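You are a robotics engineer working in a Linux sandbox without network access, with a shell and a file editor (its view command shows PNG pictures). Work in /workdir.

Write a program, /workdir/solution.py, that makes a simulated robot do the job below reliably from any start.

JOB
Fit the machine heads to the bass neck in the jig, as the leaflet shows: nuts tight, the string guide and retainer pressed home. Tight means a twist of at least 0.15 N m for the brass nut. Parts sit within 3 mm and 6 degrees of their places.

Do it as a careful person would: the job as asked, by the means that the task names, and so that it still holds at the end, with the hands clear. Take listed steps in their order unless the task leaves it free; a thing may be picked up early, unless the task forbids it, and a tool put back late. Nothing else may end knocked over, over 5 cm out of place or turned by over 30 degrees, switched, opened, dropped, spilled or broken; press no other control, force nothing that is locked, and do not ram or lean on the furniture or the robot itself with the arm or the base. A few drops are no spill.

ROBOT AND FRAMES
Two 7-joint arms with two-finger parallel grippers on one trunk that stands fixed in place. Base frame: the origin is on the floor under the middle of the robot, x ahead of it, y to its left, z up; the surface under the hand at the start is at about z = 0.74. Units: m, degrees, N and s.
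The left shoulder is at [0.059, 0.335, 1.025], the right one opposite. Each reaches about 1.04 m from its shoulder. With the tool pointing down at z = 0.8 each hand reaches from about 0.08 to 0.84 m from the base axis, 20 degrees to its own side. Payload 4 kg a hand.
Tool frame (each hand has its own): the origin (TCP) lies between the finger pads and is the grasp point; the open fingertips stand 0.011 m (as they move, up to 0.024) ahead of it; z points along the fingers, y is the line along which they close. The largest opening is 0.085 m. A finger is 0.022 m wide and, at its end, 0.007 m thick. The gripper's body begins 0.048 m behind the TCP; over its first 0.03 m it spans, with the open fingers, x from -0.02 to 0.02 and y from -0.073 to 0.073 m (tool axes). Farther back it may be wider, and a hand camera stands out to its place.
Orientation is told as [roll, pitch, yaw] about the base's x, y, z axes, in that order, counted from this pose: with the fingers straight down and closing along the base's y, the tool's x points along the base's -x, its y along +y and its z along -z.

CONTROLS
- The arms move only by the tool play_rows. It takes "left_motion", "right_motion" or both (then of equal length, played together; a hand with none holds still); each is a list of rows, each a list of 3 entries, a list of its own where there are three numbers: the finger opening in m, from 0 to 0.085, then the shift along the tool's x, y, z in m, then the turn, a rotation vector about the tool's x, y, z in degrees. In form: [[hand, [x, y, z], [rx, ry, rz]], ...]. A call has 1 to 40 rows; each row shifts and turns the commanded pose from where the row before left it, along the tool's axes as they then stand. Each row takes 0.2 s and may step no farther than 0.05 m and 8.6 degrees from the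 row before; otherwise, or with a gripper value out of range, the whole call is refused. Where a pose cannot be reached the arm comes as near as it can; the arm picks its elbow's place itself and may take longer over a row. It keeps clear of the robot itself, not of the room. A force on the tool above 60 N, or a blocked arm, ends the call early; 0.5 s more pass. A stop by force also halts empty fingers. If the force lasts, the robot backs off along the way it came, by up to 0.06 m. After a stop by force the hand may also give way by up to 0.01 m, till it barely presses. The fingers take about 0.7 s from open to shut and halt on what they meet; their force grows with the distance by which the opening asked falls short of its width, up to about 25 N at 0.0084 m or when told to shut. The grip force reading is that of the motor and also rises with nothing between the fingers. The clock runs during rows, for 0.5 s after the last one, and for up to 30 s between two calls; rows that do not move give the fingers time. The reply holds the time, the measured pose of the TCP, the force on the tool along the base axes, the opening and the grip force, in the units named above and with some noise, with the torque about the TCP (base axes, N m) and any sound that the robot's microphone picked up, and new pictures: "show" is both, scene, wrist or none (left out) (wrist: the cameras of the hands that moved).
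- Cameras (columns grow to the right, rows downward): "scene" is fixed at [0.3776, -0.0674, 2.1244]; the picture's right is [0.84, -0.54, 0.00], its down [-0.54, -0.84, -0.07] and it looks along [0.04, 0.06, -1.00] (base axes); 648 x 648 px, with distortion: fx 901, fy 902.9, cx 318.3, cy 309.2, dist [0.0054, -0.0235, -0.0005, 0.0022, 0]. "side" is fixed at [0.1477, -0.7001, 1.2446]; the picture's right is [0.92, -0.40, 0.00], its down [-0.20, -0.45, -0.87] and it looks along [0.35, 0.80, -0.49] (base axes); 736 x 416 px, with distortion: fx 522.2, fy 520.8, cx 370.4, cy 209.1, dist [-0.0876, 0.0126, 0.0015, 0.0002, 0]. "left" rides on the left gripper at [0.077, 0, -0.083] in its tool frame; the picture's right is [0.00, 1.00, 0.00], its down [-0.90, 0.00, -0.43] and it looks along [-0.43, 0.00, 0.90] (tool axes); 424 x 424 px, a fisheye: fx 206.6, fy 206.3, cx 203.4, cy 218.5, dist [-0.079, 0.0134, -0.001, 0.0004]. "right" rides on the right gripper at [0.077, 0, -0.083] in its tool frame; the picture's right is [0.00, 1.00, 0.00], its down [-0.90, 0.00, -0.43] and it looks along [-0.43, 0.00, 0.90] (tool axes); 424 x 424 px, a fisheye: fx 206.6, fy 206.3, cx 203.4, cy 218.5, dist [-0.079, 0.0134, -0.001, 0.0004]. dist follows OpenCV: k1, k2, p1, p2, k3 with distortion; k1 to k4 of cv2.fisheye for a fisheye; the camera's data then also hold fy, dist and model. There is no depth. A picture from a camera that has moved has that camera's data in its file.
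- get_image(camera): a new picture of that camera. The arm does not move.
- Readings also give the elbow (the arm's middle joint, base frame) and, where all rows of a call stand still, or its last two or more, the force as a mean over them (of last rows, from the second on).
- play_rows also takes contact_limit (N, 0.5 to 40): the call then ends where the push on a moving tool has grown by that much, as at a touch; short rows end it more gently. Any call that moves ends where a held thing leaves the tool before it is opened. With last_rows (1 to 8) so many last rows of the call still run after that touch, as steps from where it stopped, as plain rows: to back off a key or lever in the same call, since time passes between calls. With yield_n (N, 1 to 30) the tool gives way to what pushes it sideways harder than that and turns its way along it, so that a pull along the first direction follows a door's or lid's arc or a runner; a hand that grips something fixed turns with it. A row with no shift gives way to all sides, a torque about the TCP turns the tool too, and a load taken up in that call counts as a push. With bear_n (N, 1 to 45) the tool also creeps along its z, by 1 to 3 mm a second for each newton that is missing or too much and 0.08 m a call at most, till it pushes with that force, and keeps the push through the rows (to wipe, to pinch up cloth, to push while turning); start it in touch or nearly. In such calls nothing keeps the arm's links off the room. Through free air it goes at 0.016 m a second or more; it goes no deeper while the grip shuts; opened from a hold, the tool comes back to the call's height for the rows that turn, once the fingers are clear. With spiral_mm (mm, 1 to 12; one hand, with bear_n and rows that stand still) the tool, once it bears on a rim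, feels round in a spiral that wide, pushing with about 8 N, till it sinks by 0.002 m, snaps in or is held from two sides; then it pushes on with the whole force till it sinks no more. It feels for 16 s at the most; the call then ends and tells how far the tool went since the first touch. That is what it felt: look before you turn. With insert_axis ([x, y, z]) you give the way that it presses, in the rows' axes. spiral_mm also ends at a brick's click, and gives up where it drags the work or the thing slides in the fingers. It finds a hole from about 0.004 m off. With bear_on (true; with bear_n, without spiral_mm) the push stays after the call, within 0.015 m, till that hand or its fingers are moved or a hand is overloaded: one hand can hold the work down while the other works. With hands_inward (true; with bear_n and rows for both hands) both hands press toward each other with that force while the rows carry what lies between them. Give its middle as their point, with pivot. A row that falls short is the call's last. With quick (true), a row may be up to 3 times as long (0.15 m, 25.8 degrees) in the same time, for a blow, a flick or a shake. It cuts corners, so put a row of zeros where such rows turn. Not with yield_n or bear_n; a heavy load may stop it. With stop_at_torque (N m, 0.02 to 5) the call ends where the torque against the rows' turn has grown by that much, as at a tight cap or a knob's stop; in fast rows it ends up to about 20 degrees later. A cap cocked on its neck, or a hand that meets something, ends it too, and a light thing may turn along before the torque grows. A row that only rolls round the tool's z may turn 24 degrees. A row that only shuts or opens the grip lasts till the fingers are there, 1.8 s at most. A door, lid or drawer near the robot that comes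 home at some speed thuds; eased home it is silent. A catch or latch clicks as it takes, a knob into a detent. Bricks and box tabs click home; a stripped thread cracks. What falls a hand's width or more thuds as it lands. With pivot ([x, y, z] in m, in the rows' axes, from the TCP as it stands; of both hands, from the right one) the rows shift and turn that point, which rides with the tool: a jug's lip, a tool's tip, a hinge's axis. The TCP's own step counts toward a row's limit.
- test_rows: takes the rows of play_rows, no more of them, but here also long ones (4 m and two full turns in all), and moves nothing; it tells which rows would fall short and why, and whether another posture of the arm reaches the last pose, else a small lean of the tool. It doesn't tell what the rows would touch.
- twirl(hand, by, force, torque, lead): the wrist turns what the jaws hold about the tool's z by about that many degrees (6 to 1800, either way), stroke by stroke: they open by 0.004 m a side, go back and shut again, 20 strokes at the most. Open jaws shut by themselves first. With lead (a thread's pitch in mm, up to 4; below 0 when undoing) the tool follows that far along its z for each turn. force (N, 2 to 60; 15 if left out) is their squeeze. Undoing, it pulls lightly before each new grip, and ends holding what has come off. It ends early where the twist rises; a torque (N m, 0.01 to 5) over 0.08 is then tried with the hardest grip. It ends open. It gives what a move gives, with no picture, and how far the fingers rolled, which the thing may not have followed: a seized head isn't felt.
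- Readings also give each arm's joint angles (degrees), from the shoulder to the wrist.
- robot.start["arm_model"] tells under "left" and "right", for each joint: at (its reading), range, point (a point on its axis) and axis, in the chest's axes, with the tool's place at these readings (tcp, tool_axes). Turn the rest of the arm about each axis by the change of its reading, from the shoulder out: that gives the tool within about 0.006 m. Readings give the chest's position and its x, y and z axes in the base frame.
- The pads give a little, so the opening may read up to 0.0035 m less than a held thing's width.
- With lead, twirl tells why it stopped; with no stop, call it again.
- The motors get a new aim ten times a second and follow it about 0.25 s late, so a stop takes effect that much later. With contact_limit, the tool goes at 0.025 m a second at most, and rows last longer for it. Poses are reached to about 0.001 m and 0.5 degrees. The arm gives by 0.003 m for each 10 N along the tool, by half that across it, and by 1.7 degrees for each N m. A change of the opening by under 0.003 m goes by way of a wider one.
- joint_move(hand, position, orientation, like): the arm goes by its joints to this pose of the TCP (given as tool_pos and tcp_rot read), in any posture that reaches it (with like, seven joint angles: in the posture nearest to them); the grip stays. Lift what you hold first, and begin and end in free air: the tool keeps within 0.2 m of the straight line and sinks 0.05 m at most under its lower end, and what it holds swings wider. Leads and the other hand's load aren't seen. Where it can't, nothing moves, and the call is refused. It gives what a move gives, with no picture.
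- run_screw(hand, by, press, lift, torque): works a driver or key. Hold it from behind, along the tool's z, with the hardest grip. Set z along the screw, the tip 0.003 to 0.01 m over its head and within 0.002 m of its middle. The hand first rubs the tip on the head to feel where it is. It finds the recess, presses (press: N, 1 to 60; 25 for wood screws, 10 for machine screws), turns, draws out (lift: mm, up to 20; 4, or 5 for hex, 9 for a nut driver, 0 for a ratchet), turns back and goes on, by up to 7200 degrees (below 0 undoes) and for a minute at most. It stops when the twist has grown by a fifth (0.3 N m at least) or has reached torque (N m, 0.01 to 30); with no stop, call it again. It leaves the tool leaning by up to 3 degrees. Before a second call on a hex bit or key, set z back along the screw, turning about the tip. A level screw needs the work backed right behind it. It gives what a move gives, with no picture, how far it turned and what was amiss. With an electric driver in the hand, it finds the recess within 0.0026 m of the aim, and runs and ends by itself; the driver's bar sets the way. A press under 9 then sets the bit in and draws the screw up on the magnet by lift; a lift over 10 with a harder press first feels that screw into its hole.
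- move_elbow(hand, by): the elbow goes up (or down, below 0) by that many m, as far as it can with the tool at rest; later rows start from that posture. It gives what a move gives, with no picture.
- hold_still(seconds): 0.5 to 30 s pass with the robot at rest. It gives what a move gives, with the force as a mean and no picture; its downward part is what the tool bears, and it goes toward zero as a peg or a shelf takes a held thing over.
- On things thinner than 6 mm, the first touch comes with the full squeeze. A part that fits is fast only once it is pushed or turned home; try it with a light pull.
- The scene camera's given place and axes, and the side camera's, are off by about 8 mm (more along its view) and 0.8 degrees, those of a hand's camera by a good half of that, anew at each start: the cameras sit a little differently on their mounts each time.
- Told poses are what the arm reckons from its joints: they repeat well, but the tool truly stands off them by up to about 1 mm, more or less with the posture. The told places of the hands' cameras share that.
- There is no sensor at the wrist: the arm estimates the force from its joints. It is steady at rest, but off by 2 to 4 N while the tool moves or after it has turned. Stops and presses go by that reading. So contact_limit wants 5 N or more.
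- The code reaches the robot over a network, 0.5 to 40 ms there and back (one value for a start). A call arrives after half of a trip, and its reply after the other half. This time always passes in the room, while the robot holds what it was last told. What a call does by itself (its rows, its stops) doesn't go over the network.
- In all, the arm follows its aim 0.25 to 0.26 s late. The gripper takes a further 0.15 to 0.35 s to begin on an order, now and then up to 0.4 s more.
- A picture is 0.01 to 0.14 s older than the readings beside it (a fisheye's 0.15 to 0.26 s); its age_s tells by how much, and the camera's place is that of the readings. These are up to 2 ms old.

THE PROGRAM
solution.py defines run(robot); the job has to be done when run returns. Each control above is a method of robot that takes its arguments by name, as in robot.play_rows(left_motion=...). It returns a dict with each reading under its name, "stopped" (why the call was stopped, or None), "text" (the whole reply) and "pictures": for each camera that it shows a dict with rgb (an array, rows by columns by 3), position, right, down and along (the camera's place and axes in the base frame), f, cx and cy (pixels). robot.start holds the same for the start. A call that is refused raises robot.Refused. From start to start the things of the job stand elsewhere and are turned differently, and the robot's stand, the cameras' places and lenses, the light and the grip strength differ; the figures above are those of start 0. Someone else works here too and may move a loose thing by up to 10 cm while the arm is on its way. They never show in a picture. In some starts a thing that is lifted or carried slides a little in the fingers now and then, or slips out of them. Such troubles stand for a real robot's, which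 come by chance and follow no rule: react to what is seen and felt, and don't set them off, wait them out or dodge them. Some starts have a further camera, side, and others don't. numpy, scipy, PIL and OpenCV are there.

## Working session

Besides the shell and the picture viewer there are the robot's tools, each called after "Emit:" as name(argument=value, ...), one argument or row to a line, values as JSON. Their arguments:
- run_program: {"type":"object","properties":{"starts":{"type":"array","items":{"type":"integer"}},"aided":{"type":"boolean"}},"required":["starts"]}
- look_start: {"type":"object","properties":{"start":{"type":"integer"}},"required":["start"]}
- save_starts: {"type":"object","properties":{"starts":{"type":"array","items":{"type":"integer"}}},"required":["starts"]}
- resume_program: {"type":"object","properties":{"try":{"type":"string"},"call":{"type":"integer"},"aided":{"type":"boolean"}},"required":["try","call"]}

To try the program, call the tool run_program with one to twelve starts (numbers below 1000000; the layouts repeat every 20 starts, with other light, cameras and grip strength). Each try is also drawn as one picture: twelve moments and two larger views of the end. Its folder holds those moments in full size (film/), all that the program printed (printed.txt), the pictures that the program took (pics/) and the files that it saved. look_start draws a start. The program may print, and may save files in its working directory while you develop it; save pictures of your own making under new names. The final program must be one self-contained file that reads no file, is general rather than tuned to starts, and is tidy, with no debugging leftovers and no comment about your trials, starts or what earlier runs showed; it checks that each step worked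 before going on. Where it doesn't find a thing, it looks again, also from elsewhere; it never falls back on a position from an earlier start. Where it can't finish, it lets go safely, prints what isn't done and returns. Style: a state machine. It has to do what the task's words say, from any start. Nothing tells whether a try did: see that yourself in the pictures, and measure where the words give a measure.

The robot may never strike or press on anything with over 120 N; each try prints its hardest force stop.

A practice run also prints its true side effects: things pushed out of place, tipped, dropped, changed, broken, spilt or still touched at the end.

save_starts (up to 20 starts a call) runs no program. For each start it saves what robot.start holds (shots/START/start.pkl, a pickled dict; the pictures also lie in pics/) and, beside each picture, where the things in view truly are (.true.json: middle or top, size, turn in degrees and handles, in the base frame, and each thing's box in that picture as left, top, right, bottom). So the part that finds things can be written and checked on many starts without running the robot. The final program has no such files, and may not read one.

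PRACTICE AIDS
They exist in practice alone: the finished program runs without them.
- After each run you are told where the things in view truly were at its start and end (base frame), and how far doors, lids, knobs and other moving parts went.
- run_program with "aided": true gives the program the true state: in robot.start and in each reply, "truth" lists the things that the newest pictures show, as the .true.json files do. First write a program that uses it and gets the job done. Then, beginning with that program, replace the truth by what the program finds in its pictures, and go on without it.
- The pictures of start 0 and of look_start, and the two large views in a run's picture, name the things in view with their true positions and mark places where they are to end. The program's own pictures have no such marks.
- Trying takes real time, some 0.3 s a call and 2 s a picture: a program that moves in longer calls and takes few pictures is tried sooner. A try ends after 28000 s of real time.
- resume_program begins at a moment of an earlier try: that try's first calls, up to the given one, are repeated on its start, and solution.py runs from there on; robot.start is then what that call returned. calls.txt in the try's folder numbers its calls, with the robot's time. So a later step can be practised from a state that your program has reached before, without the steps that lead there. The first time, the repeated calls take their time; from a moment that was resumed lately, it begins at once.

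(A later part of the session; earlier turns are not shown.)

```bash
cd /workdir && cat src/10_base.py src/15_shape.py src/20_view.py
```

```text
"""Fit the machine heads to the bass neck in the jig.

The job runs as a state machine (class Assembly, at the end) in the order of the
leaflet: machine heads, neck, washers, nuts, string guide, string retainer.

Lengths are in mm and angles in degrees. The bench frame is the base frame with
z = 0 on the bench top. A hand's frame is its tool frame turned so that z points
up the wrist and x away from the camera. Poses are 4 x 4 matrices.
"""
from dataclasses import dataclass
from enum import Enum, auto
from functools import cached_property, lru_cache
from itertools import product

import cv2
import numpy as np
from scipy import ndimage
from scipy.spatial import cKDTree
from scipy.spatial.transform import Rotation

BENCH_ORIGIN = np.array([0.0, 0.0, 740.0])


class Setback(Exception):
    """A step did not work and has to be begun again."""


# ---------------------------------------------------------------- geometry

def pose(x=0.0, y=0.0, z=0.0, yaw=0.0, pitch=0.0, roll=0.0):
    return frame(Rotation.from_euler("xyz", [roll, pitch, yaw], degrees=True).as_matrix(), (x, y, z))


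def frame(axes, origin):
    matrix = np.eye(4)
    matrix[:3, :3] = axes
    matrix[:3, 3] = origin
    return matrix


def inverse(matrix):
    return frame(matrix[:3, :3].T, -matrix[:3, :3].T @ matrix[:3, 3])


def apply(matrix, points):
    return np.asarray(points, float) @ matrix[:3, :3].T + matrix[:3, 3]


def turn(vector):
    """The rotation matrix of a rotation vector in degrees."""
    return cv2.Rodrigues(np.radians(np.asarray(vector, float)))[0]


def turn_vector(axes):
    return Rotation.from_matrix(axes).as_rotvec(degrees=True)


def nudged(matrix, change):
    """The pose shifted by change[:3] and turned in place by change[3:], in the outer frame."""
    return frame(turn(change[3:]) @ matrix[:3, :3], matrix[:3, 3] + change[:3])


def change_between(start, end):
    return np.r_[end[:3, 3] - start[:3, 3], turn_vector(end[:3, :3] @ start[:3, :3].T)]


def raised(matrix, height):
    return frame(matrix[:3, :3], matrix[:3, 3] + (0, 0, height))


def at_height(matrix, z):
    return raised(matrix, z - matrix[2, 3])


def yaw_of(matrix):
    return np.degrees(np.arctan2(matrix[1, 0] - matrix[0, 1], matrix[0, 0] + matrix[1, 1]))


def tilt_of(matrix):
    return np.degrees(np.arccos(np.clip(matrix[2, 2], -1, 1)))


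def apart(one, other):
    """The level distance between two poses."""
    return np.linalg.norm(one[:2, 3] - other[:2, 3])


def wrap(angle, period=360.0):
    return (angle + period / 2) % period - period / 2


def unit(vectors):
    return vectors / (np.linalg.norm(vectors, axis=-1, keepdims=True) + 1e-12)


# ---------------------------------------------------------------- shapes

class Solid:
    """A convex prism: an anticlockwise outline drawn out from z[0] to z[1], in the frame `place`."""

    def __init__(self, outline, z, place=np.eye(4)):
        self.outline, self.z, self.place = np.asarray(outline, float), z, place
        along = unit(np.roll(self.outline, -1, 0) - self.outline)
        self.rims = apply(place, [np.c_[self.outline, np.full(len(along), level)] for level in z])
        self.sides = np.c_[along[:, 1], -along[:, 0], np.zeros(len(along))] @ place[:3, :3].T
        self.ends = np.outer((-1, 1), place[:3, 2])
        self.normals = np.unique(np.r_[self.sides, self.ends, [(0, 0, 1)]], axis=0)
        self.levels = (self.rims @ self.normals.T).max((0, 1))

    def moved(self, matrix):
        return Solid(self.outline, self.z, matrix @ self.place)

    def upper_corners(self, up):
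        """The corners of the faces that look upward."""
        sides = self.sides @ up > 0.3
        return self.rims[(self.ends @ up > 0.3)[:, None] | sides | np.roll(sides, 1)]

    def edges(self, outward=1):
        """Each edge as its two ends and the normals of its two faces, as long as the faces are wide."""
        sides = outward * self.sides
        lengths = np.linalg.norm(np.roll(self.outline, -1, 0) - self.outline, axis=1)
        for i in range(len(sides)):
            yield self.rims[0, i], self.rims[1, i], sides[i - 1] * lengths[i - 1], sides[i] * lengths[i]
            for rim, end in zip(self.rims, self.ends):
                yield rim[i - 1], rim[i], sides[i - 1] * np.ptp(self.z), end * np.ptp(rim @ sides[i - 1])


def block(x, y, z):
    return Solid([(x[0], y[0]), (x[1], y[0]), (x[1], y[1]), (x[0], y[1])], z)


def rod(diameter, z, x=0.0, y=0.0, sides=20):
    angles = (np.arange(sides) + 0.5) * 2 * np.pi / sides
    radius = diameter / 2 / np.cos(np.pi / sides)
    return Solid(np.c_[x + radius * np.cos(angles), y + radius * np.sin(angles)], z)


class Shape:
    """Solids with holes through them, and points all along their edges."""

    def __init__(self, solids, holes=(), spacing=1.5):
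        self.solids, self.holes = list(solids), list(holes)
        self.normals = np.concatenate([solid.normals for solid in self.solids])
        self.levels = np.concatenate([solid.levels for solid in self.solids])
        self.first_faces = np.cumsum([0] + [len(solid.levels) for solid in self.solids[:-1]])
        samples = []
        for solid in self.solids + self.holes:
            for start, end, *faces in solid.edges(-1 if solid in self.holes else 1):
                count = max(1, round(np.linalg.norm(end - start) / spacing))
                sample = np.tile([start, unit(end - start), *faces], (count, 1, 1))
                sample[:, 0] += np.outer((np.arange(count) + 0.5) / count, end - start)
                samples.append(sample)
        samples = np.concatenate(samples)
        self.points, self.tangents, self.faces = samples[:, 0], samples[:, 1], samples[:, 2:]
        self.sharp = unit(self.faces).prod(1).sum(1) < 0.6
        self.low, self.high = self.points.min(0), self.points.max(0)
        self.middle, self.radius = (self.low + self.high) / 2, np.linalg.norm(self.high - self.low) / 2

    def distance(self, points):
        """How far points lie outside, at the least; below 0 inside."""
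        distance = np.maximum(self.low - points, points - self.high).max(1)
        near = distance < 25
        heights = points[near] @ self.normals.T - self.levels
        distance[near] = np.maximum.reduceat(heights, self.first_faces, 1).min(1)
        return distance

    def entry(self, starts, ends):
        """At what share of its length each line from a start to an end enters the shape; infinite if never."""
        outside = starts @ self.normals.T - self.levels + 0.2
        slope = (ends - starts) @ self.normals.T + 1e-9
        shares = -outside / slope
        enter = np.maximum.reduceat(np.where(slope < 0, shares, 0), self.first_faces, 1)
        leave = np.minimum.reduceat(np.where(slope > 0, shares, np.inf), self.first_faces, 1)
        return np.where(enter < leave, enter, np.inf).min(1)

    def edges_seen_from(self, eye):
        """The edge points in sight: their indices, which of them lie on the outline, and the angle in
        radians that the narrower face beside each takes up."""
        rays = eye - self.points
        facing = (self.faces * rays[:, None]).sum(2) / (rays ** 2).sum(1, keepdims=True)
        least, most = facing.min(1), facing.max(1)
        index = np.flatnonzero((most > 0) & ((least <= 0) | self.sharp))
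        index = index[self.entry(eye[None], self.points[index]) > 1]
        return index, least[index] <= 0, np.where(self.sharp, np.where(least > 0, least, most), 1)[index]


# ---------------------------------------------------------------- the gripper's shape

WIDE_OPEN = 85.0
CAMERA_IN_HAND = np.array([-77.0, 0.0, 83.0])


def tip_depth(opening):
    """How far the fingertips stand below the hand's origin; they swing on links of 57 mm."""
    return np.sqrt(57.15 ** 2 - (opening / 2 - 5.5) ** 2) - 32.95


def finger_solids(opening):
    inner, tip = opening / 2, -tip_depth(opening)
    one = [block((-11, 11), (inner, inner + 7.5), (tip, tip + 18)),
           block((-11, 11), (inner, inner + 14), (tip + 18, tip + 38)),
           block((-19.5, 19.5), (inner + 1, inner + 14), (tip + 38, tip + 60)),
           block((-14, 14), (inner + 14, inner + 32), (tip + 43, 60))]
    return one + [solid.moved(pose(yaw=180)) for solid in one]


PALM = [block((-20, 20), (-66, 66), (48, 90)), block((-38, 38), (-42, 42), (62, 140))]
WRIST = [block((-102, -55), (-18, 18), (72, 125)), block((-100, 47), (-47, 47), (140, 230))]


@lru_cache(maxsize=None)
def gripper_shape(opening):
    return Shape(finger_solids(opening) + PALM + WRIST, spacing=3)


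# ---------------------------------------------------------------- pictures

# Brightness, redness and yellowness: log ratios to the bench's own colour in the same picture.
MATERIALS = {
    "bench": ((-0.7, 0.35), (-0.08, 0.08), (-0.14, 0.14)),
    "wood": ((0.4, 9), (-0.22, 0.16), (0.14, 0.52)),
    "green": ((-0.6, 0.7), (-9, -0.38), (-0.2, 0.2)),
    "brass": ((-1.3, 9), (-0.28, 0.3), (0.52, 9)),
    "steel": ((-0.1, 9), (-0.32, -0.07), (-0.3, 0.21)),
    "mirror": ((-9, 9), (-0.36, 0.14), (-0.4, 0.42)),
    "white": ((0.6, 9), (-0.32, -0.1), (-0.2, 0.2)),
    "black": ((-9, -0.75), (-0.4, 0.15), (-9, 0.2)),
    "gloss": ((-9, 0.35), (-0.38, -0.05), (-9, -0.12)),
}
COLOUR_BLUR = np.array([0.25, 0.07, 0.1], np.float32)
BENCH_COLOUR = ((3.6, 4.8), (0.12, 0.36), (0.9, 1.27))


def told_camera_pose(picture):
    u, _, vt = np.linalg.svd(np.stack([picture["right"], picture["down"], picture["along"]], 1))
    return frame(u @ vt, np.asarray(picture["position"]) * 1000 - BENCH_ORIGIN)


def sample(image, pixels, interpolation=cv2.INTER_LINEAR):
    pixels = np.asarray(pixels, np.float32)
    if not pixels.size:
        return np.zeros(pixels.shape[:-1] + image.shape[2:])
    grid = pixels.reshape(-1, *pixels.shape[-2:])
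    values = cv2.remap(np.asarray(image, np.float32), grid, None, interpolation, borderMode=cv2.BORDER_CONSTANT)
    return values.reshape(pixels.shape[:-1] + image.shape[2:])


def paint(mask, pixels, value):
    """Fill the convex hull of some pixels."""
    corners = np.round(np.clip(pixels.reshape(-1, 2), -2000, 2000) * 16).astype(np.int32)
    return cv2.fillConvexPoly(mask, cv2.convexHull(corners), value, shift=4)


def tones_of(rgb):
    red, green, blue = np.moveaxis(np.log(cv2.GaussianBlur(rgb.astype(np.float32), (0, 0), 0.6) + 4), 2, 0)
    return np.stack([green, red - green, 1.2 * green - blue], -1)


class View:
    """A picture from a hand's fisheye camera, with the hand's pose and opening."""

    def __init__(self, picture, hand, mount, opening):
        self.rgb = np.asarray(picture["rgb"], np.uint8)
        self.hand = hand
        self.camera = hand @ mount
        self.opening = opening
        self.focal = np.array([picture["f"], picture.get("fy", picture["f"])])
        self.centre = np.array([picture["cx"], picture["cy"]])
        self.lens = np.r_[1.0, picture.get("dist", ())][4::-1]
        self.likenesses = {}

    @property
    def eye(self):
        return self.camera[:3, 3]

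    def project(self, points):
        local = (np.asarray(points, float) - self.eye) @ self.camera[:3, :3]
        radius = np.hypot(local[..., 0], local[..., 1]) + 1e-9
        angle = np.arctan2(radius, local[..., 2])
        scale = angle * np.polyval(self.lens, np.minimum(angle, 1.4) ** 2) / radius
        return local[..., :2] * scale[..., None] * self.focal + self.centre

    @cached_property
    def open_area(self):
        """1 where the picture shows the room, 0 on the lens's rim and the gripper."""
        rows, columns = np.indices(self.rgb.shape[:2])
        mask = (np.hypot(columns - self.centre[0], rows - self.centre[1]) < 0.98 * self.focal[0]).astype(np.uint8)
        for solid in finger_solids(self.opening) + PALM:
            paint(mask, self.project(apply(self.hand, solid.rims)), 0)
        return cv2.erode(mask, np.ones((3, 3)))

    def leave_out(self, thing):
        """Take no more notice of the pixels that a thing covers."""
        points = apply(thing.place, thing.kind.shape.points)
        ahead = points[unit(points - self.eye) @ self.camera[:3, 2] > 0.3]
        if len(ahead):
            paint(self.open_area, self.project(ahead), 0)
            self.likenesses.clear()

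    def sees(self, points):
        return sample(self.open_area, self.project(points)) > 0.99

    @cached_property
    def bench_tone(self):
        tones = tones_of(self.rgb)[self.open_area > 0][::7]
        low, high = np.transpose(BENCH_COLOUR)
        brown = tones[((tones > low) & (tones < high)).all(1)]
        return np.median(brown, 0) if len(brown) > 100 else (low + high) / 2

    def _within(self, tones, material):
        low, high = np.float32(np.transpose(MATERIALS[material]) + self.bench_tone)
        return np.clip(0.5 + np.minimum(tones - low, high - tones) / COLOUR_BLUR, 0, 1).prod(2)

    def likeness(self, material):
        """For each pixel, from 0 to 1, how much it looks like the material. Steel mirrors the room,
        so whatever dull colour stands out from its surroundings may be steel too; black may shine grey."""
        if material not in self.likenesses:
            tones = tones_of(self.rgb)
            likeness = self._within(tones, material)
            if material == "steel":
                standing_out = np.linalg.norm((tones - tones_of(cv2.medianBlur(self.rgb, 55))) / COLOUR_BLUR, axis=2)
                dull = self._within(tones, "mirror") - self._within(tones, "bench") - self._within(tones, "wood") / 2
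                likeness = np.maximum(likeness, np.clip(standing_out - 1.2, 0, 0.75) * dull)
            if material == "black":
                likeness = np.maximum(likeness, self._within(tones, "gloss"))
            self.likenesses[material] = np.uint8(255 * likeness * self.open_area)
        return self.likenesses[material] / np.float32(255)
```

```bash
cd /workdir && cat src/25_kinds.py src/30_fit.py
```

```text
# ---------------------------------------------------------------- the things of the job

@dataclass(eq=False)
class Kind:
    """A sort of thing. It is found by the material of its first `marked` solids, on a grid of `grain` mm.
    It looks the same after a turn of `period` about its z. `rests` are the ways it lies by itself when
    not upright, as pitch and roll, and `leans` further ways it may lie against something. The solids
    listed in `polished` mirror the bench, except on their upper faces."""
    name: str
    shape: Shape
    material: str
    marked: int = 1
    grain: float = 1.0
    period: float = 360.0
    rests: tuple = ()
    leans: tuple = ()
    wobble: float = 0.0
    polished: tuple = ()

    @property
    def small(self):
        return self.shape.radius < 60

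    @cached_property
    def marker(self):
        return Shape(self.shape.solids[:self.marked], spacing=3 * self.grain)

    @cached_property
    def attitudes(self):
        """For each way of lying, upright first, the attitudes all round the vertical."""
        step = min(20.0, np.degrees(4.5 * self.grain / self.marker.radius))
        turns = [(self.period, (0, 0))] + [(360, tilt) for tilt in self.rests + self.leans]
        return [[pose(0, 0, 0, yaw, *tilt)[:3, :3] for yaw in np.arange(0, period - 0.1, period / np.ceil(period / step))]
                for period, tilt in turns]


POSTS = [(32, 24), (-32, 24), (32, -24), (-32, -24)]
RIBS = [pose(x, -21.5, 17) for x in (-42, 12, 66, 120)]
PLATE_TOP = 12.0
GEARBOX_HEIGHT = 16.0
HEADSTOCK_TOP = 15.0
FRETBOARD_TOP = 25.0
PIN_HOLE_X = 70.0
SLOT_X = 98.4


def neck_section(start, end, z):
    widths = np.interp((start, end), (88, 427), (22.2, 27.6))
    return Solid([(start, -widths[0]), (end, -widths[1]), (end, widths[1]), (start, widths[0])], z)


POCKET_WALL = Solid([(14.45, 12), (18.9, 12), (18.2, 17)], (-14.7, 14.7), pose(roll=90))
JIG = Kind("jig", Shape(
    [block((-67, 78), (-55, 55), (0, PLATE_TOP)), block((78, 300), (-20, 20), (0, PLATE_TOP)),
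     block((298, 338), (-32, 32), (0, 28))]
    + [POCKET_WALL.moved(pose(x, y, yaw=yaw)) for x, y in POSTS for yaw in (0, 90, 180, 270)], spacing=3),
    "wood", marked=2, grain=3)
LEAFLET = Kind("leaflet", Shape(
    [block(x, (-210, 210), (-1, 0)).moved(pose(z=1, pitch=-54)) for x in ((0, 40), (0, 327))], spacing=6),
    "white", grain=5)
BOARD = Kind("washer board", Shape(
    [block((-140, 140), (-40, 40), (0, 10))] + [block((-3, 3), (-17, 17), (-7, 0)).moved(rib) for rib in RIBS],
    spacing=3), "green", grain=3, period=180)
CRADLE = Kind("cradle", Shape([block((12, 342), (-30, 30), (0, 22))], spacing=3), "wood")
NECK = Kind("neck", Shape(
    [Solid([(-72.5, -32.6), (-68.5, -39.5), (-62, -42), (57.6, -42), (88.6, -23), (88.6, 23), (57.6, 42),
            (-49.5, 42), (-57.6, 39.8), (-64.6, 33.3), (-67.8, 24.5)], (0, HEADSTOCK_TOP)),
     neck_section(86, 427, (0, 19)), neck_section(90, 95.3, (5, FRETBOARD_TOP)),
     neck_section(101.5, 427, (5, FRETBOARD_TOP))],
    [rod(14.7, (0, HEADSTOCK_TOP), x, y) for x, y in POSTS] + [rod(4.1, (5, HEADSTOCK_TOP), PIN_HOLE_X)]
    + [rod(6.2, (20, FRETBOARD_TOP), x) for x in (172.9, 223.2, 268, 307.9, 359.8, 403.4)], spacing=3),
    "wood", grain=2, wobble=4)
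HEAD = Kind("machine head", Shape(
    [block((-13.5, 13.5), (-13.5, 13.5), (0, 14.3)), rod(13.6, (10, 40.8)),
     Solid([(34.2, -4.3), (40.2, -12.7), (53.9, -14.5), (58, -11.8), (57.8, 9.4), (51.9, 14.2), (40.2, 12.7),
            (34.2, 4.3)], (9.6, 11.8)),
     rod(4, (10, 38), sides=12).moved(pose(z=10.7, pitch=90)), rod(10, (30, 59.2))]),
    "steel", marked=4, grain=1.5, rests=((0, 90), (0, -90), (-90, 0), (138, 0)), wobble=8, polished=(0, 2, 3))
WASHER = Kind("washer", Shape([rod(25, (0, 2))], [rod(14.2, (0, 2))]), "steel", period=1,
              leans=((25, 0), (50, 0), (75, 0)), wobble=8)
NUT = Kind("nut", Shape([rod(21.2, (0, 8), sides=6)], [rod(13.9, (0, 8))], spacing=1), "brass", period=60,
           rests=((90, 0),), leans=((30, 0), (0, 30), (55, 0), (0, 55)), wobble=10)
GUIDE = Kind("string guide", Shape([block((-2.8, 2.8), (-22.2, 22.2), (0, 10.3))], spacing=1), "white", period=180,
             rests=((90, 0),), wobble=6)
RETAINER = Kind("string retainer", Shape([rod(16.6, (12, 19)), rod(4, (0, 14), sides=12)]), "black", marked=2,
                period=1, rests=((59, 0), (90, 0), (180, 0)), wobble=8)


@dataclass(eq=False)
class Thing:
    kind: Kind
    place: np.ndarray

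    @property
    def middle(self):
        return apply(self.place, self.kind.marker.middle)

    def distance(self, points):
        return self.kind.shape.distance(apply(inverse(self.place), points))

    def gap_to(self, other):
        """How far apart two things look from above."""
        pairs = [[apply(thing.place, thing.kind.shape.points)[:, :2], thing] for thing in (self, other)]
        if any(thing.tops(spots).any() for (spots, _), (_, thing) in zip(pairs, pairs[::-1])):
            return 0.0
        return cKDTree(pairs[0][0]).query(pairs[1][0])[0].min()

    def hides(self, eye, points):
        own = inverse(self.place)
        return self.kind.shape.entry(apply(own, [eye]), apply(own, points)) < 1

    def tops(self, spots):
        """Its height over spots on the bench; 0 beside it."""
        ends = [apply(inverse(self.place), np.c_[spots, np.full(len(spots), z)]) for z in (300, 0)]
        return np.maximum(300.2 - 300 * self.kind.shape.entry(*ends), 0)


# ---------------------------------------------------------------- fitting shapes to the edges in pictures

@dataclass
class Edges:
    """Edge points of a shape, each with the pixel at which a picture shows it."""
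    points: np.ndarray
    pixels: np.ndarray
    across: np.ndarray
    weights: np.ndarray
    sureness: np.ndarray

    def misses(self, view, place):
        return ((view.project(apply(place, self.points)) - self.pixels) * self.across).sum(1)


def find_edges(view, shape, place, reach, others=(), material=None):
    """Look up to `reach` pixels across each edge in sight for a step in colour."""
    index, on_outline, beside = shape.edges_seen_from(apply(inverse(place), view.eye))
    points = apply(place, shape.points[index])
    keep = view.sees(points)
    for other in others:
        keep &= ~other.hides(view.eye, points)
    index, on_outline, beside, points = index[keep], on_outline[keep], beside[keep], points[keep]
    pixels = view.project(points)
    along = view.project(apply(place, shape.points[index] + 0.1 * shape.tangents[index])) - pixels
    outward = view.project(apply(place, shape.points[index] + 0.1 * shape.faces[index].sum(1))) - pixels
    across = unit(along[:, ::-1] * (1, -1))
    across *= np.where((across * outward).sum(1, keepdims=True) < 0, -1, 1)

    steps = np.arange(-reach - 1.5, reach + 1.6, 0.25)
    line = pixels[:, None] + steps[:, None] * across[:, None]
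    slope = ndimage.gaussian_filter1d(sample(view.rgb, line, cv2.INTER_CUBIC), 2.0, axis=1, order=1, mode="nearest")
    strength = 4 * np.linalg.norm(slope, axis=2)
    before, here, after = strength[:, :-2], strength[:, 1:-1], strength[:, 2:]
    merit = here / (here + 25) * (here >= before) * (here >= after) * (sample(view.open_area, line)[:, 1:-1] > 0.99)
    if material:
        fall = -ndimage.gaussian_filter1d(sample(view.likeness(material), line), 3.0, axis=1, order=1, mode="nearest")
        merit *= np.where(on_outline[:, None], np.clip(0.3 + 12 * fall[:, 1:-1], 0.1, 1.2), 0.7)
    best = np.arange(len(index)), (merit * np.maximum(1 - (steps[1:-1] / (reach + 0.5)) ** 2, 0)).argmax(1)
    shift = steps[1:-1][best[1]] + 0.125 * ((before - after) / np.minimum(before - 2 * here + after, -1e-3))[best]
    weights = merit[best] * (np.abs(shift) <= reach) * np.minimum(np.linalg.norm(along, axis=1) * 10, 1)
    sureness = np.interp(beside * view.focal[0], (0.2, 0.8, 2.2, 3.5), (0.5, 0.1, 0.1, 1))
    return Edges(shape.points[index], pixels + np.clip(shift, -reach, reach)[:, None] * across, across,
                 weights * sureness, sureness)


def fit_edges(shape, views, places, spread, reaches, others=(), material=None):
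    """Find the change that lays a shape on its edges. `places` turns a change into the shape's pose for
    each view; `spread` is how large a change is expected. Gives the change and how well the edges match."""
    spread = np.asarray(spread, float)
    change = np.zeros(len(spread))
    for reach in reaches:
        found = [find_edges(view, shape, place, reach, others, material)
                 for view, place in zip(views, places(change * spread))]
        weights = np.concatenate([edges.weights for edges in found] + [[]])
        if len(weights) < 6:
            return change * spread, 0.0
        trials = [np.concatenate([edges.misses(*pair) for edges, *pair in zip(found, views, places(trial * spread))])
                  for trial in change + 0.02 * np.eye(len(spread) + 1, len(spread), -1)]
        slopes = np.transpose(trials[1:] - trials[0]) / 0.02
        at_zero = trials[0] - slopes @ change
        for tolerance in (1.0, 0.5, 0.3, 0.2, 0.2):
            trust = weights / (1 + ((at_zero + slopes @ change) / (tolerance * reach)) ** 2)
            change = -np.linalg.solve((slopes.T * trust) @ slopes + np.eye(len(spread)), (slopes.T * trust) @ at_zero)
    sureness = np.concatenate([edges.sureness for edges in found])
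    matched = np.minimum(weights / 0.2, sureness) * np.exp(-((at_zero + slopes @ change) / 0.8) ** 2)
    return change * spread, float(matched.sum() / sureness.sum())
```

```bash
cd /workdir && cat src/35_find.py src/40_bench.py
```

```text
# ---------------------------------------------------------------- finding things

@dataclass
class Sighting:
    place: np.ndarray
    contrast: float = 0.0
    match: float = 0.0
    belief: float = 1.0

    @property
    def score(self):
        return self.contrast * self.match * self.belief


def level_grid(centre, radius, grain):
    """A level square of points about a centre; x grows with the column, y with the row."""
    ticks = np.arange(-round(radius / grain), round(radius / grain) + 1) * grain
    return np.stack(np.meshgrid(ticks, ticks, [0.0]), -1)[:, :, 0] + centre


def cast(eye, points, z):
    """Where the lines from the eye through the points meet the level z."""
    return eye[:2] + (points[..., :2] - eye[:2]) * (z - eye[2]) / np.minimum(points[..., 2:] - eye[2], -10)


def stencil(kind, place, eye, centre, radius):
    """Weights over a level grid that take the mean around a thing from the mean inside it."""
    cells = round(radius / kind.grain)

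    def outline(points):
        pixels = (cast(eye, apply(place, points), centre[2]) - centre[:2]) / kind.grain + cells
        return paint(np.zeros((2 * cells + 1,) * 2, np.float32), pixels, 1)

    inside = np.max([outline(solid.rims) for solid in (kind.shape if kind.small else kind.marker).solids], 0)
    for hole in kind.shape.holes:
        inside *= 1 - outline(hole.rims[0]) * outline(hole.rims[1])
    around = cv2.dilate(inside, cv2.getStructuringElement(cv2.MORPH_ELLIPSE, (9, 9))) - inside
    if kind.polished:
        inside = np.max([outline(solid.upper_corners(place[2, :3]) if number in kind.polished else solid.rims)
                         for number, solid in enumerate(kind.marker.solids)], 0)
    return inside / max(inside.sum(), 1) - around / max(around.sum(), 1)


def stencil_radius(kind, view, centre):
    return 4 * kind.grain + kind.marker.radius / max(0.6, unit(view.eye - centre)[2])


def match_silhouettes(kind, views, centre, radius, floors):
    """The likeliest poses within a radius of the centre, resting at one of the floor heights."""
    spots = level_grid((*centre[:2], 0), radius, kind.grain)
    spots = np.stack([spots + (0, 0, floor) for floor in floors])
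    sizes = [stencil_radius(kind, view, centre) for view in views]
    patches = [sample(view.likeness(kind.material), view.project(level_grid(centre, radius + size + 25, kind.grain)))
               for view, size in zip(views, sizes)]
    seen = np.maximum(sum(view.sees(spots) for view in views), min(1.5, len(views)))

    def best_with(attitude):
        place = frame(attitude, centre - attitude @ kind.marker.middle)
        middles = spots + (0, 0, centre[2] - apply(place, kind.shape.points)[:, 2].min())
        total = 0
        for view, size, patch in zip(views, sizes, patches):
            contrast = cv2.matchTemplate(patch, stencil(kind, place, view.eye, centre, size), cv2.TM_CCORR)
            total += sample(contrast, (cast(view.eye, middles, centre[2]) - centre[:2]) / kind.grain + len(contrast) // 2)
        best = np.unravel_index((total / seen).argmax(), total.shape)
        return Sighting(frame(attitude, place[:3, 3] + middles[best] - centre), (total / seen)[best])

    guesses = []
    for attitudes in kind.attitudes:
        first, *rest = sorted(map(best_with, attitudes), key=lambda guess: -guess.contrast)
        guesses += [first] + [guess for guess in rest if np.linalg.norm(change_between(first.place, guess.place)) > 60][:1]
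    least = max(guess.contrast for guess in guesses) - 0.15
    return [guess.place @ pose(yaw=yaw) for guess in guesses if guess.contrast >= least
            for yaw in ((0,) if kind.small else (0, -2, 2, -4, 4))]


def contrast_of(kind, place, views):
    """How much more of its material the pictures show inside a thing's outline than around it."""
    centre = apply(place, kind.marker.middle)
    contrasts = []
    for view in views:
        if view.sees([centre])[0]:
            size = stencil_radius(kind, view, centre)
            patch = sample(view.likeness(kind.material), view.project(level_grid(centre, size, kind.grain)))
            contrasts.append((patch * stencil(kind, place, view.eye, centre, size)).sum())
    return float(np.mean(contrasts or 0))


def refine(kind, place, views, spread, reach=3.0, others=(), about=None):
    """Fit a pose to the edges. `spread` is the doubt about it along and about the axes of the frame
    `about`; by default those are the bench's axes through the thing's middle."""
    if about is None:
        about = pose(*apply(place, kind.marker.middle))

    def changed(change):
        return about @ nudged(np.eye(4), change) @ inverse(about) @ place

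    reaches = np.geomspace(reach, 1.5, 2 + round(np.log2(reach)))
    change, match = fit_edges(kind.shape, views, lambda c: [changed(c)] * len(views), np.maximum(spread, 1e-3),
                              reaches, others, kind.material if kind.small else None)
    return Sighting(changed(change), contrast_of(kind, changed(change), views), match)


def fit_mount(views, jig_place, mount):
    """Fit the jig's place and the camera's mount on the hand together. Gives both and how well the edges match."""
    def changed(change):
        return nudged(jig_place, np.r_[change[:2], 0, 0, 0, change[2]]), nudged(mount, change[3:])

    def places(further):
        place, new_mount = changed(total + further)
        return [view.camera @ inverse(view.hand @ new_mount) @ place for view in views]

    total = np.zeros(9)
    for shape, reaches in ((JIG.marker, (20, 14, 10, 6, 4, 3, 2)), (JIG.shape, (4, 3, 2, 1.5))):
        change, match = fit_edges(shape, views, places, (15, 15, 3, 4, 4, 7, 0.5, 0.5, 0.5), reaches)
        total += change
    return *changed(total), match


def gap_below(kind, place, others):
    """How far a thing would float over what is under it; below 0 if it would be sunk into something."""
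    points = apply(place, kind.shape.points)
    return min([points[:, 2].min()] + [other.distance(points).min() for other in others if other.kind is not HEAD])


def laid_flat(kind, place, floors):
    """The nearest pose in which the thing rests by itself on one of the floors, if there is one near."""
    ups = [place[:3, :3] @ pose(0, 0, 0, 0, *tilt)[2, :3] for tilt in ((0, 0),) + kind.rests]
    up = max(ups, key=lambda way: way[2])
    angle = np.degrees(np.arccos(min(up[2], 1)))
    attitude = turn(angle * unit(np.cross(up, (0, 0, 1)))) @ place[:3, :3]
    flat = frame(attitude, apply(place, kind.marker.middle) - attitude @ kind.marker.middle)
    gap = min(np.subtract(floors, apply(flat, kind.shape.points)[:, 2].min()), key=abs)
    return raised(flat, gap) if angle < 20 and abs(gap) < 7 else None


def best_fit(kind, views, guesses, floors, others=()):
    """The best sighting that any of the guessed poses leads to. Poses that lean on nothing, float or
    sink into something are believed less."""
    sightings = []
    shift, spin = 2 * kind.grain, np.degrees(3 * kind.grain / kind.marker.radius)
    for guess in guesses:
        spread = (shift, shift, shift * bool(kind.wobble), kind.wobble, kind.wobble, spin)
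        sightings.append(refine(kind, guess, views, spread, 2 + 2 * kind.grain, others))
        flat = laid_flat(kind, sightings[-1].place, floors)
        if flat is not None:
            sightings[-1].belief = 0.85
            sightings.append(refine(kind, flat, views, (shift, shift, 0.1, 0, 0, spin), 1 + 2 * kind.grain, others))
        elif all(other.distance(apply(sightings[-1].place, kind.shape.points)).min() > 4 for other in others):
            sightings[-1].belief = 0.7
    for sighting in sightings if kind.small else ():
        sighting.belief *= np.interp(abs(gap_below(kind, sighting.place, others)), (1.5, 4), (1, 0.7))
    return max(sightings, key=lambda sighting: sighting.score)


def plan_view(views, material, grid):
    """How much each point of a grid looks like a material, going mostly by the nearest pictures."""
    total = weight = 1e-9
    for view in views:
        pixels = view.project(grid)
        nearness = (200 / np.linalg.norm((grid - view.eye) * (1.5, 1.5, 1), axis=-1)) ** 6
        total = total + nearness * sample(view.likeness(material), pixels)
        weight = weight + nearness * sample(view.open_area, pixels)
    return np.float32(total / (weight + 1e-4))


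# ---------------------------------------------------------------- what lies where

PLAN_GRAIN = 3.0
PLAN = level_grid((540, -30, 0), 600, PLAN_GRAIN)[:, 70:-70]
LEAST_SCORE = 0.14
GOOD_MATCH = 0.65
SIGHT_RANGE = 330.0
NECK_FLOORS = (22, 0, 28, 50)


def nearest_views(views, point, count):
    seeing = [view for view in views
              if np.linalg.norm(view.eye - point) < SIGHT_RANGE and view.sees(level_grid(point, 12, 12)).all()]
    return sorted(seeing, key=lambda view: np.linalg.norm((view.eye - point) * (1.5, 1.5, 1)))[:count]


class Bench:
    """The things found so far, and a plan of where the bench top shows. `foreign` keeps, for each kind,
    a plan of what looks like its material but is none of its parts."""

    def __init__(self):
        self.things = []
        self.bare = np.zeros(PLAN.shape[:2], bool)
        self.top = np.ones(PLAN.shape[:2], np.uint8)
        self.clutter = np.zeros(PLAN.shape[:2], np.uint8)
        self.foreign = {}

    def all(self, kind):
        return [thing for thing in self.things if thing.kind is kind]

    def one(self, kind):
        return next(iter(self.all(kind)), None)

    def near(self, point, radius, without=None):
        return [thing for thing in self.things if thing is not without and thing.distance(np.array([point]))[0] < radius]

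    def tops(self, spots, things):
        return np.max([thing.tops(spots) for thing in things] + [np.zeros(len(spots))], 0)

    def floors(self, centre, radius, without=None):
        """The heights at which a part can rest near a place."""
        spots = level_grid(centre, radius, radius / 8)[..., :2].reshape(-1, 2)
        large = [thing for thing in self.near(centre, radius + 60, without) if not thing.kind.small]
        tops = np.sort(self.tops(spots, large))
        levels = np.split(tops, np.flatnonzero(np.diff(tops) > 0.7) + 1)
        return sorted({0.0, *(float(np.median(level)) for level in levels if len(level) > 4 and level[0] < 60)})

    def chart(self, views):
        """Note where the bench top shows, and how high unknown things on it are taken to be."""
        self.bare |= cv2.blur(plan_view(views, "bench", PLAN), (2, 2)) > 0.55
        patches = cv2.morphologyEx(np.uint8(self.bare), cv2.MORPH_OPEN, np.ones((7, 7)))
        labels = cv2.connectedComponents(cv2.dilate(patches, np.ones((5, 5))) | np.uint8(self.bare))[1] * patches
        main = np.argwhere(labels == np.bincount(labels.ravel(), minlength=2)[1:].argmax() + 1)
        if len(main):
            self.top = paint(np.zeros_like(patches), cv2.boxPoints(cv2.minAreaRect(np.float32(main[:, ::-1]))), 1)
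        known = cv2.dilate(self._covered(self.things), np.ones((13, 13)))
        unknown = cv2.erode(self.top, np.ones((7, 7))) & ~self.bare & (1 - known)
        self.clutter = np.maximum(15 * cv2.morphologyEx(unknown, cv2.MORPH_OPEN, np.ones((2, 2))),
                                  70 * cv2.morphologyEx(unknown, cv2.MORPH_OPEN, np.ones((20, 20))))

    def note_foreign(self, kind, views):
        """To be called when all parts of a kind are accounted for."""
        parts = cv2.dilate(self._covered(thing for thing in self.things if thing.kind.wobble), np.ones((5, 5)))
        self.foreign[kind] = cv2.dilate(plan_view(views, kind.material, PLAN + (0, 0, 5)) * (1 - parts), np.ones((3, 3)))

    def free_spot(self, part, reserved):
        """A spot on the bare bench with room around it, not far from the part and within reach of both arms."""
        others = [thing for thing in self.things if thing is not part]
        free = self.top & (self.clutter == 0) & (1 - self._covered(others + reserved))
        room = PLAN_GRAIN * cv2.distanceTransform(np.uint8(free), cv2.DIST_L2, 5) - part.kind.shape.radius
        way, outlying = (np.linalg.norm(PLAN[..., :2] - point, axis=2) for point in (part.middle[:2], (500, 0)))
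        merit = np.minimum(room, 45) - 0.03 * way - 0.15 * np.maximum(outlying - 200, 0)
        return PLAN.reshape(-1, 3)[merit.argmax(), :2]

    def _covered(self, things):
        covered = np.zeros_like(self.top)
        for thing in things:
            for solid in thing.kind.shape.solids:
                paint(covered, self._cells(apply(thing.place, solid.rims)), 1)
        return covered

    @staticmethod
    def _cells(points):
        return (np.asarray(points)[..., :2] - PLAN[0, 0, :2]) / PLAN_GRAIN

    def read(self, plan, points):
        return sample(plan, self._cells(points), cv2.INTER_NEAREST)

    def find_large(self, kind, views):
        """Search the whole bench for a large thing; the neck may lie at several heights."""
        sightings = []
        for floor in NECK_FLOORS if kind is NECK else (0,):
            if all(sighting.match < GOOD_MATCH for sighting in sightings):
                sightings.append(self._find_resting_at(kind, views, floor))
        return max(sightings, key=lambda sighting: sighting.score)

    def _find_resting_at(self, kind, views, floor):
        centre = np.array([500.0, -50.0, floor + kind.marker.middle[2]])
        grid = level_grid(centre, 330 + kind.marker.radius, kind.grain)
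        plan = plan_view(views, kind.material, grid)
        for jig in self.all(JIG) if floor < PLATE_TOP + GEARBOX_HEIGHT else ():
            plan *= jig.tops(grid[..., :2].reshape(-1, 2)).reshape(plan.shape) == 0
        guesses = []
        for attitude in kind.attitudes[0]:
            place = frame(attitude, centre - attitude @ kind.marker.middle)
            weights = stencil(kind, place, centre + (0, 0, 1e4), centre, kind.marker.radius + 4 * kind.grain)
            _, contrast, _, (column, row) = cv2.minMaxLoc(cv2.filter2D(plan, -1, weights))
            guesses.append((contrast, row, column))
        centre = grid[max(guesses)[1:]]
        views = sorted(views, key=lambda view: np.linalg.norm(view.eye - centre))[:4]
        guesses = match_silhouettes(kind, views, centre, 15, [floor])
        half_turn = pose(*2 * kind.marker.middle[:2], yaw=180)
        return best_fit(kind, views, guesses + [guess @ half_turn for guess in guesses], [floor])

    def locate(self, kind, views, centre, radius, known=None):
        """The best sighting of a part within a radius of the centre, where it may be known already."""
        if not views:
            return Sighting(pose(*centre))
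        floors = self.floors(centre, 20, known)
        guesses = match_silhouettes(kind, views, centre, radius, floors) + ([known.place] if known else [])
        sighting = best_fit(kind, views, guesses, floors, self.near(centre, 60, known))
        if kind in self.foreign:
            foreign = self.read(self.foreign[kind], apply(sighting.place, kind.marker.points)).mean()
            sighting.belief *= np.interp(foreign, (0.15, 0.5), (1, 0.55))
        return sighting

    def find_small(self, kind, views, wanted):
        """Search the pictures for parts of a kind that are not known yet; gives the best sightings first."""
        grid = PLAN + (0, 0, 10)
        grid[..., 2] = np.maximum(10, self.tops(PLAN[..., :2].reshape(-1, 2), self.all(NECK)).reshape(PLAN.shape[:2]))
        plan = plan_view(views, kind.material, grid)
        size = kind.marker.radius / PLAN_GRAIN
        blobs = cv2.GaussianBlur(plan, (0, 0), 0.4 * size) - cv2.GaussianBlur(plan, (0, 0), 1.2 * size)
        blobs *= (blobs == ndimage.maximum_filter(blobs, int(size) + 2)) & (self.top > 0) & (self.clutter < 50)
        found, faintest = [], 0.03
        for cell in np.argsort(-blobs, axis=None)[:60]:
            centre = grid.reshape(-1, 3)[cell]
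            if blobs.flat[cell] < faintest:
                break
            close = nearest_views(views, centre, 4)
            if close and not self._accounted_for(centre, kind, found):
                sighting = self.locate(kind, close, centre, 0.65 * kind.marker.radius + 3)
                if sighting.score > LEAST_SCORE and not self._is_double(sighting, kind, found):
                    found.append(sighting)
            if sum(sighting.score > 2 * LEAST_SCORE for sighting in found) >= wanted:
                faintest = max(faintest, 0.85 * blobs.flat[cell])
        return sorted(found, key=lambda sighting: -sighting.score)[:wanted]

    def _look_alikes(self, kind, found):
        alike = {"steel", "white"} if kind.material in ("steel", "white") else {kind.material}
        return ([thing for thing in self.things if thing.kind.material in alike and thing.kind.small]
                + [Thing(kind, sighting.place) for sighting in found])

    def _accounted_for(self, point, kind, found):
        """Whether a blob belongs to the leaflet or to a part that is known already."""
        around = level_grid(point, 15, 15)[..., :2].reshape(-1, 2)
        return self.tops([point[:2]], self._look_alikes(kind, found)).any() or self.tops(around, self.all(LEAFLET)).any()

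    def _is_double(self, sighting, kind, found):
        """Whether a sighting takes up the room of a part that is known already."""
        points = apply(sighting.place, kind.shape.points)
        return any(np.mean(part.distance(points) < 2.5) > 0.3 for part in self._look_alikes(kind, found))
```

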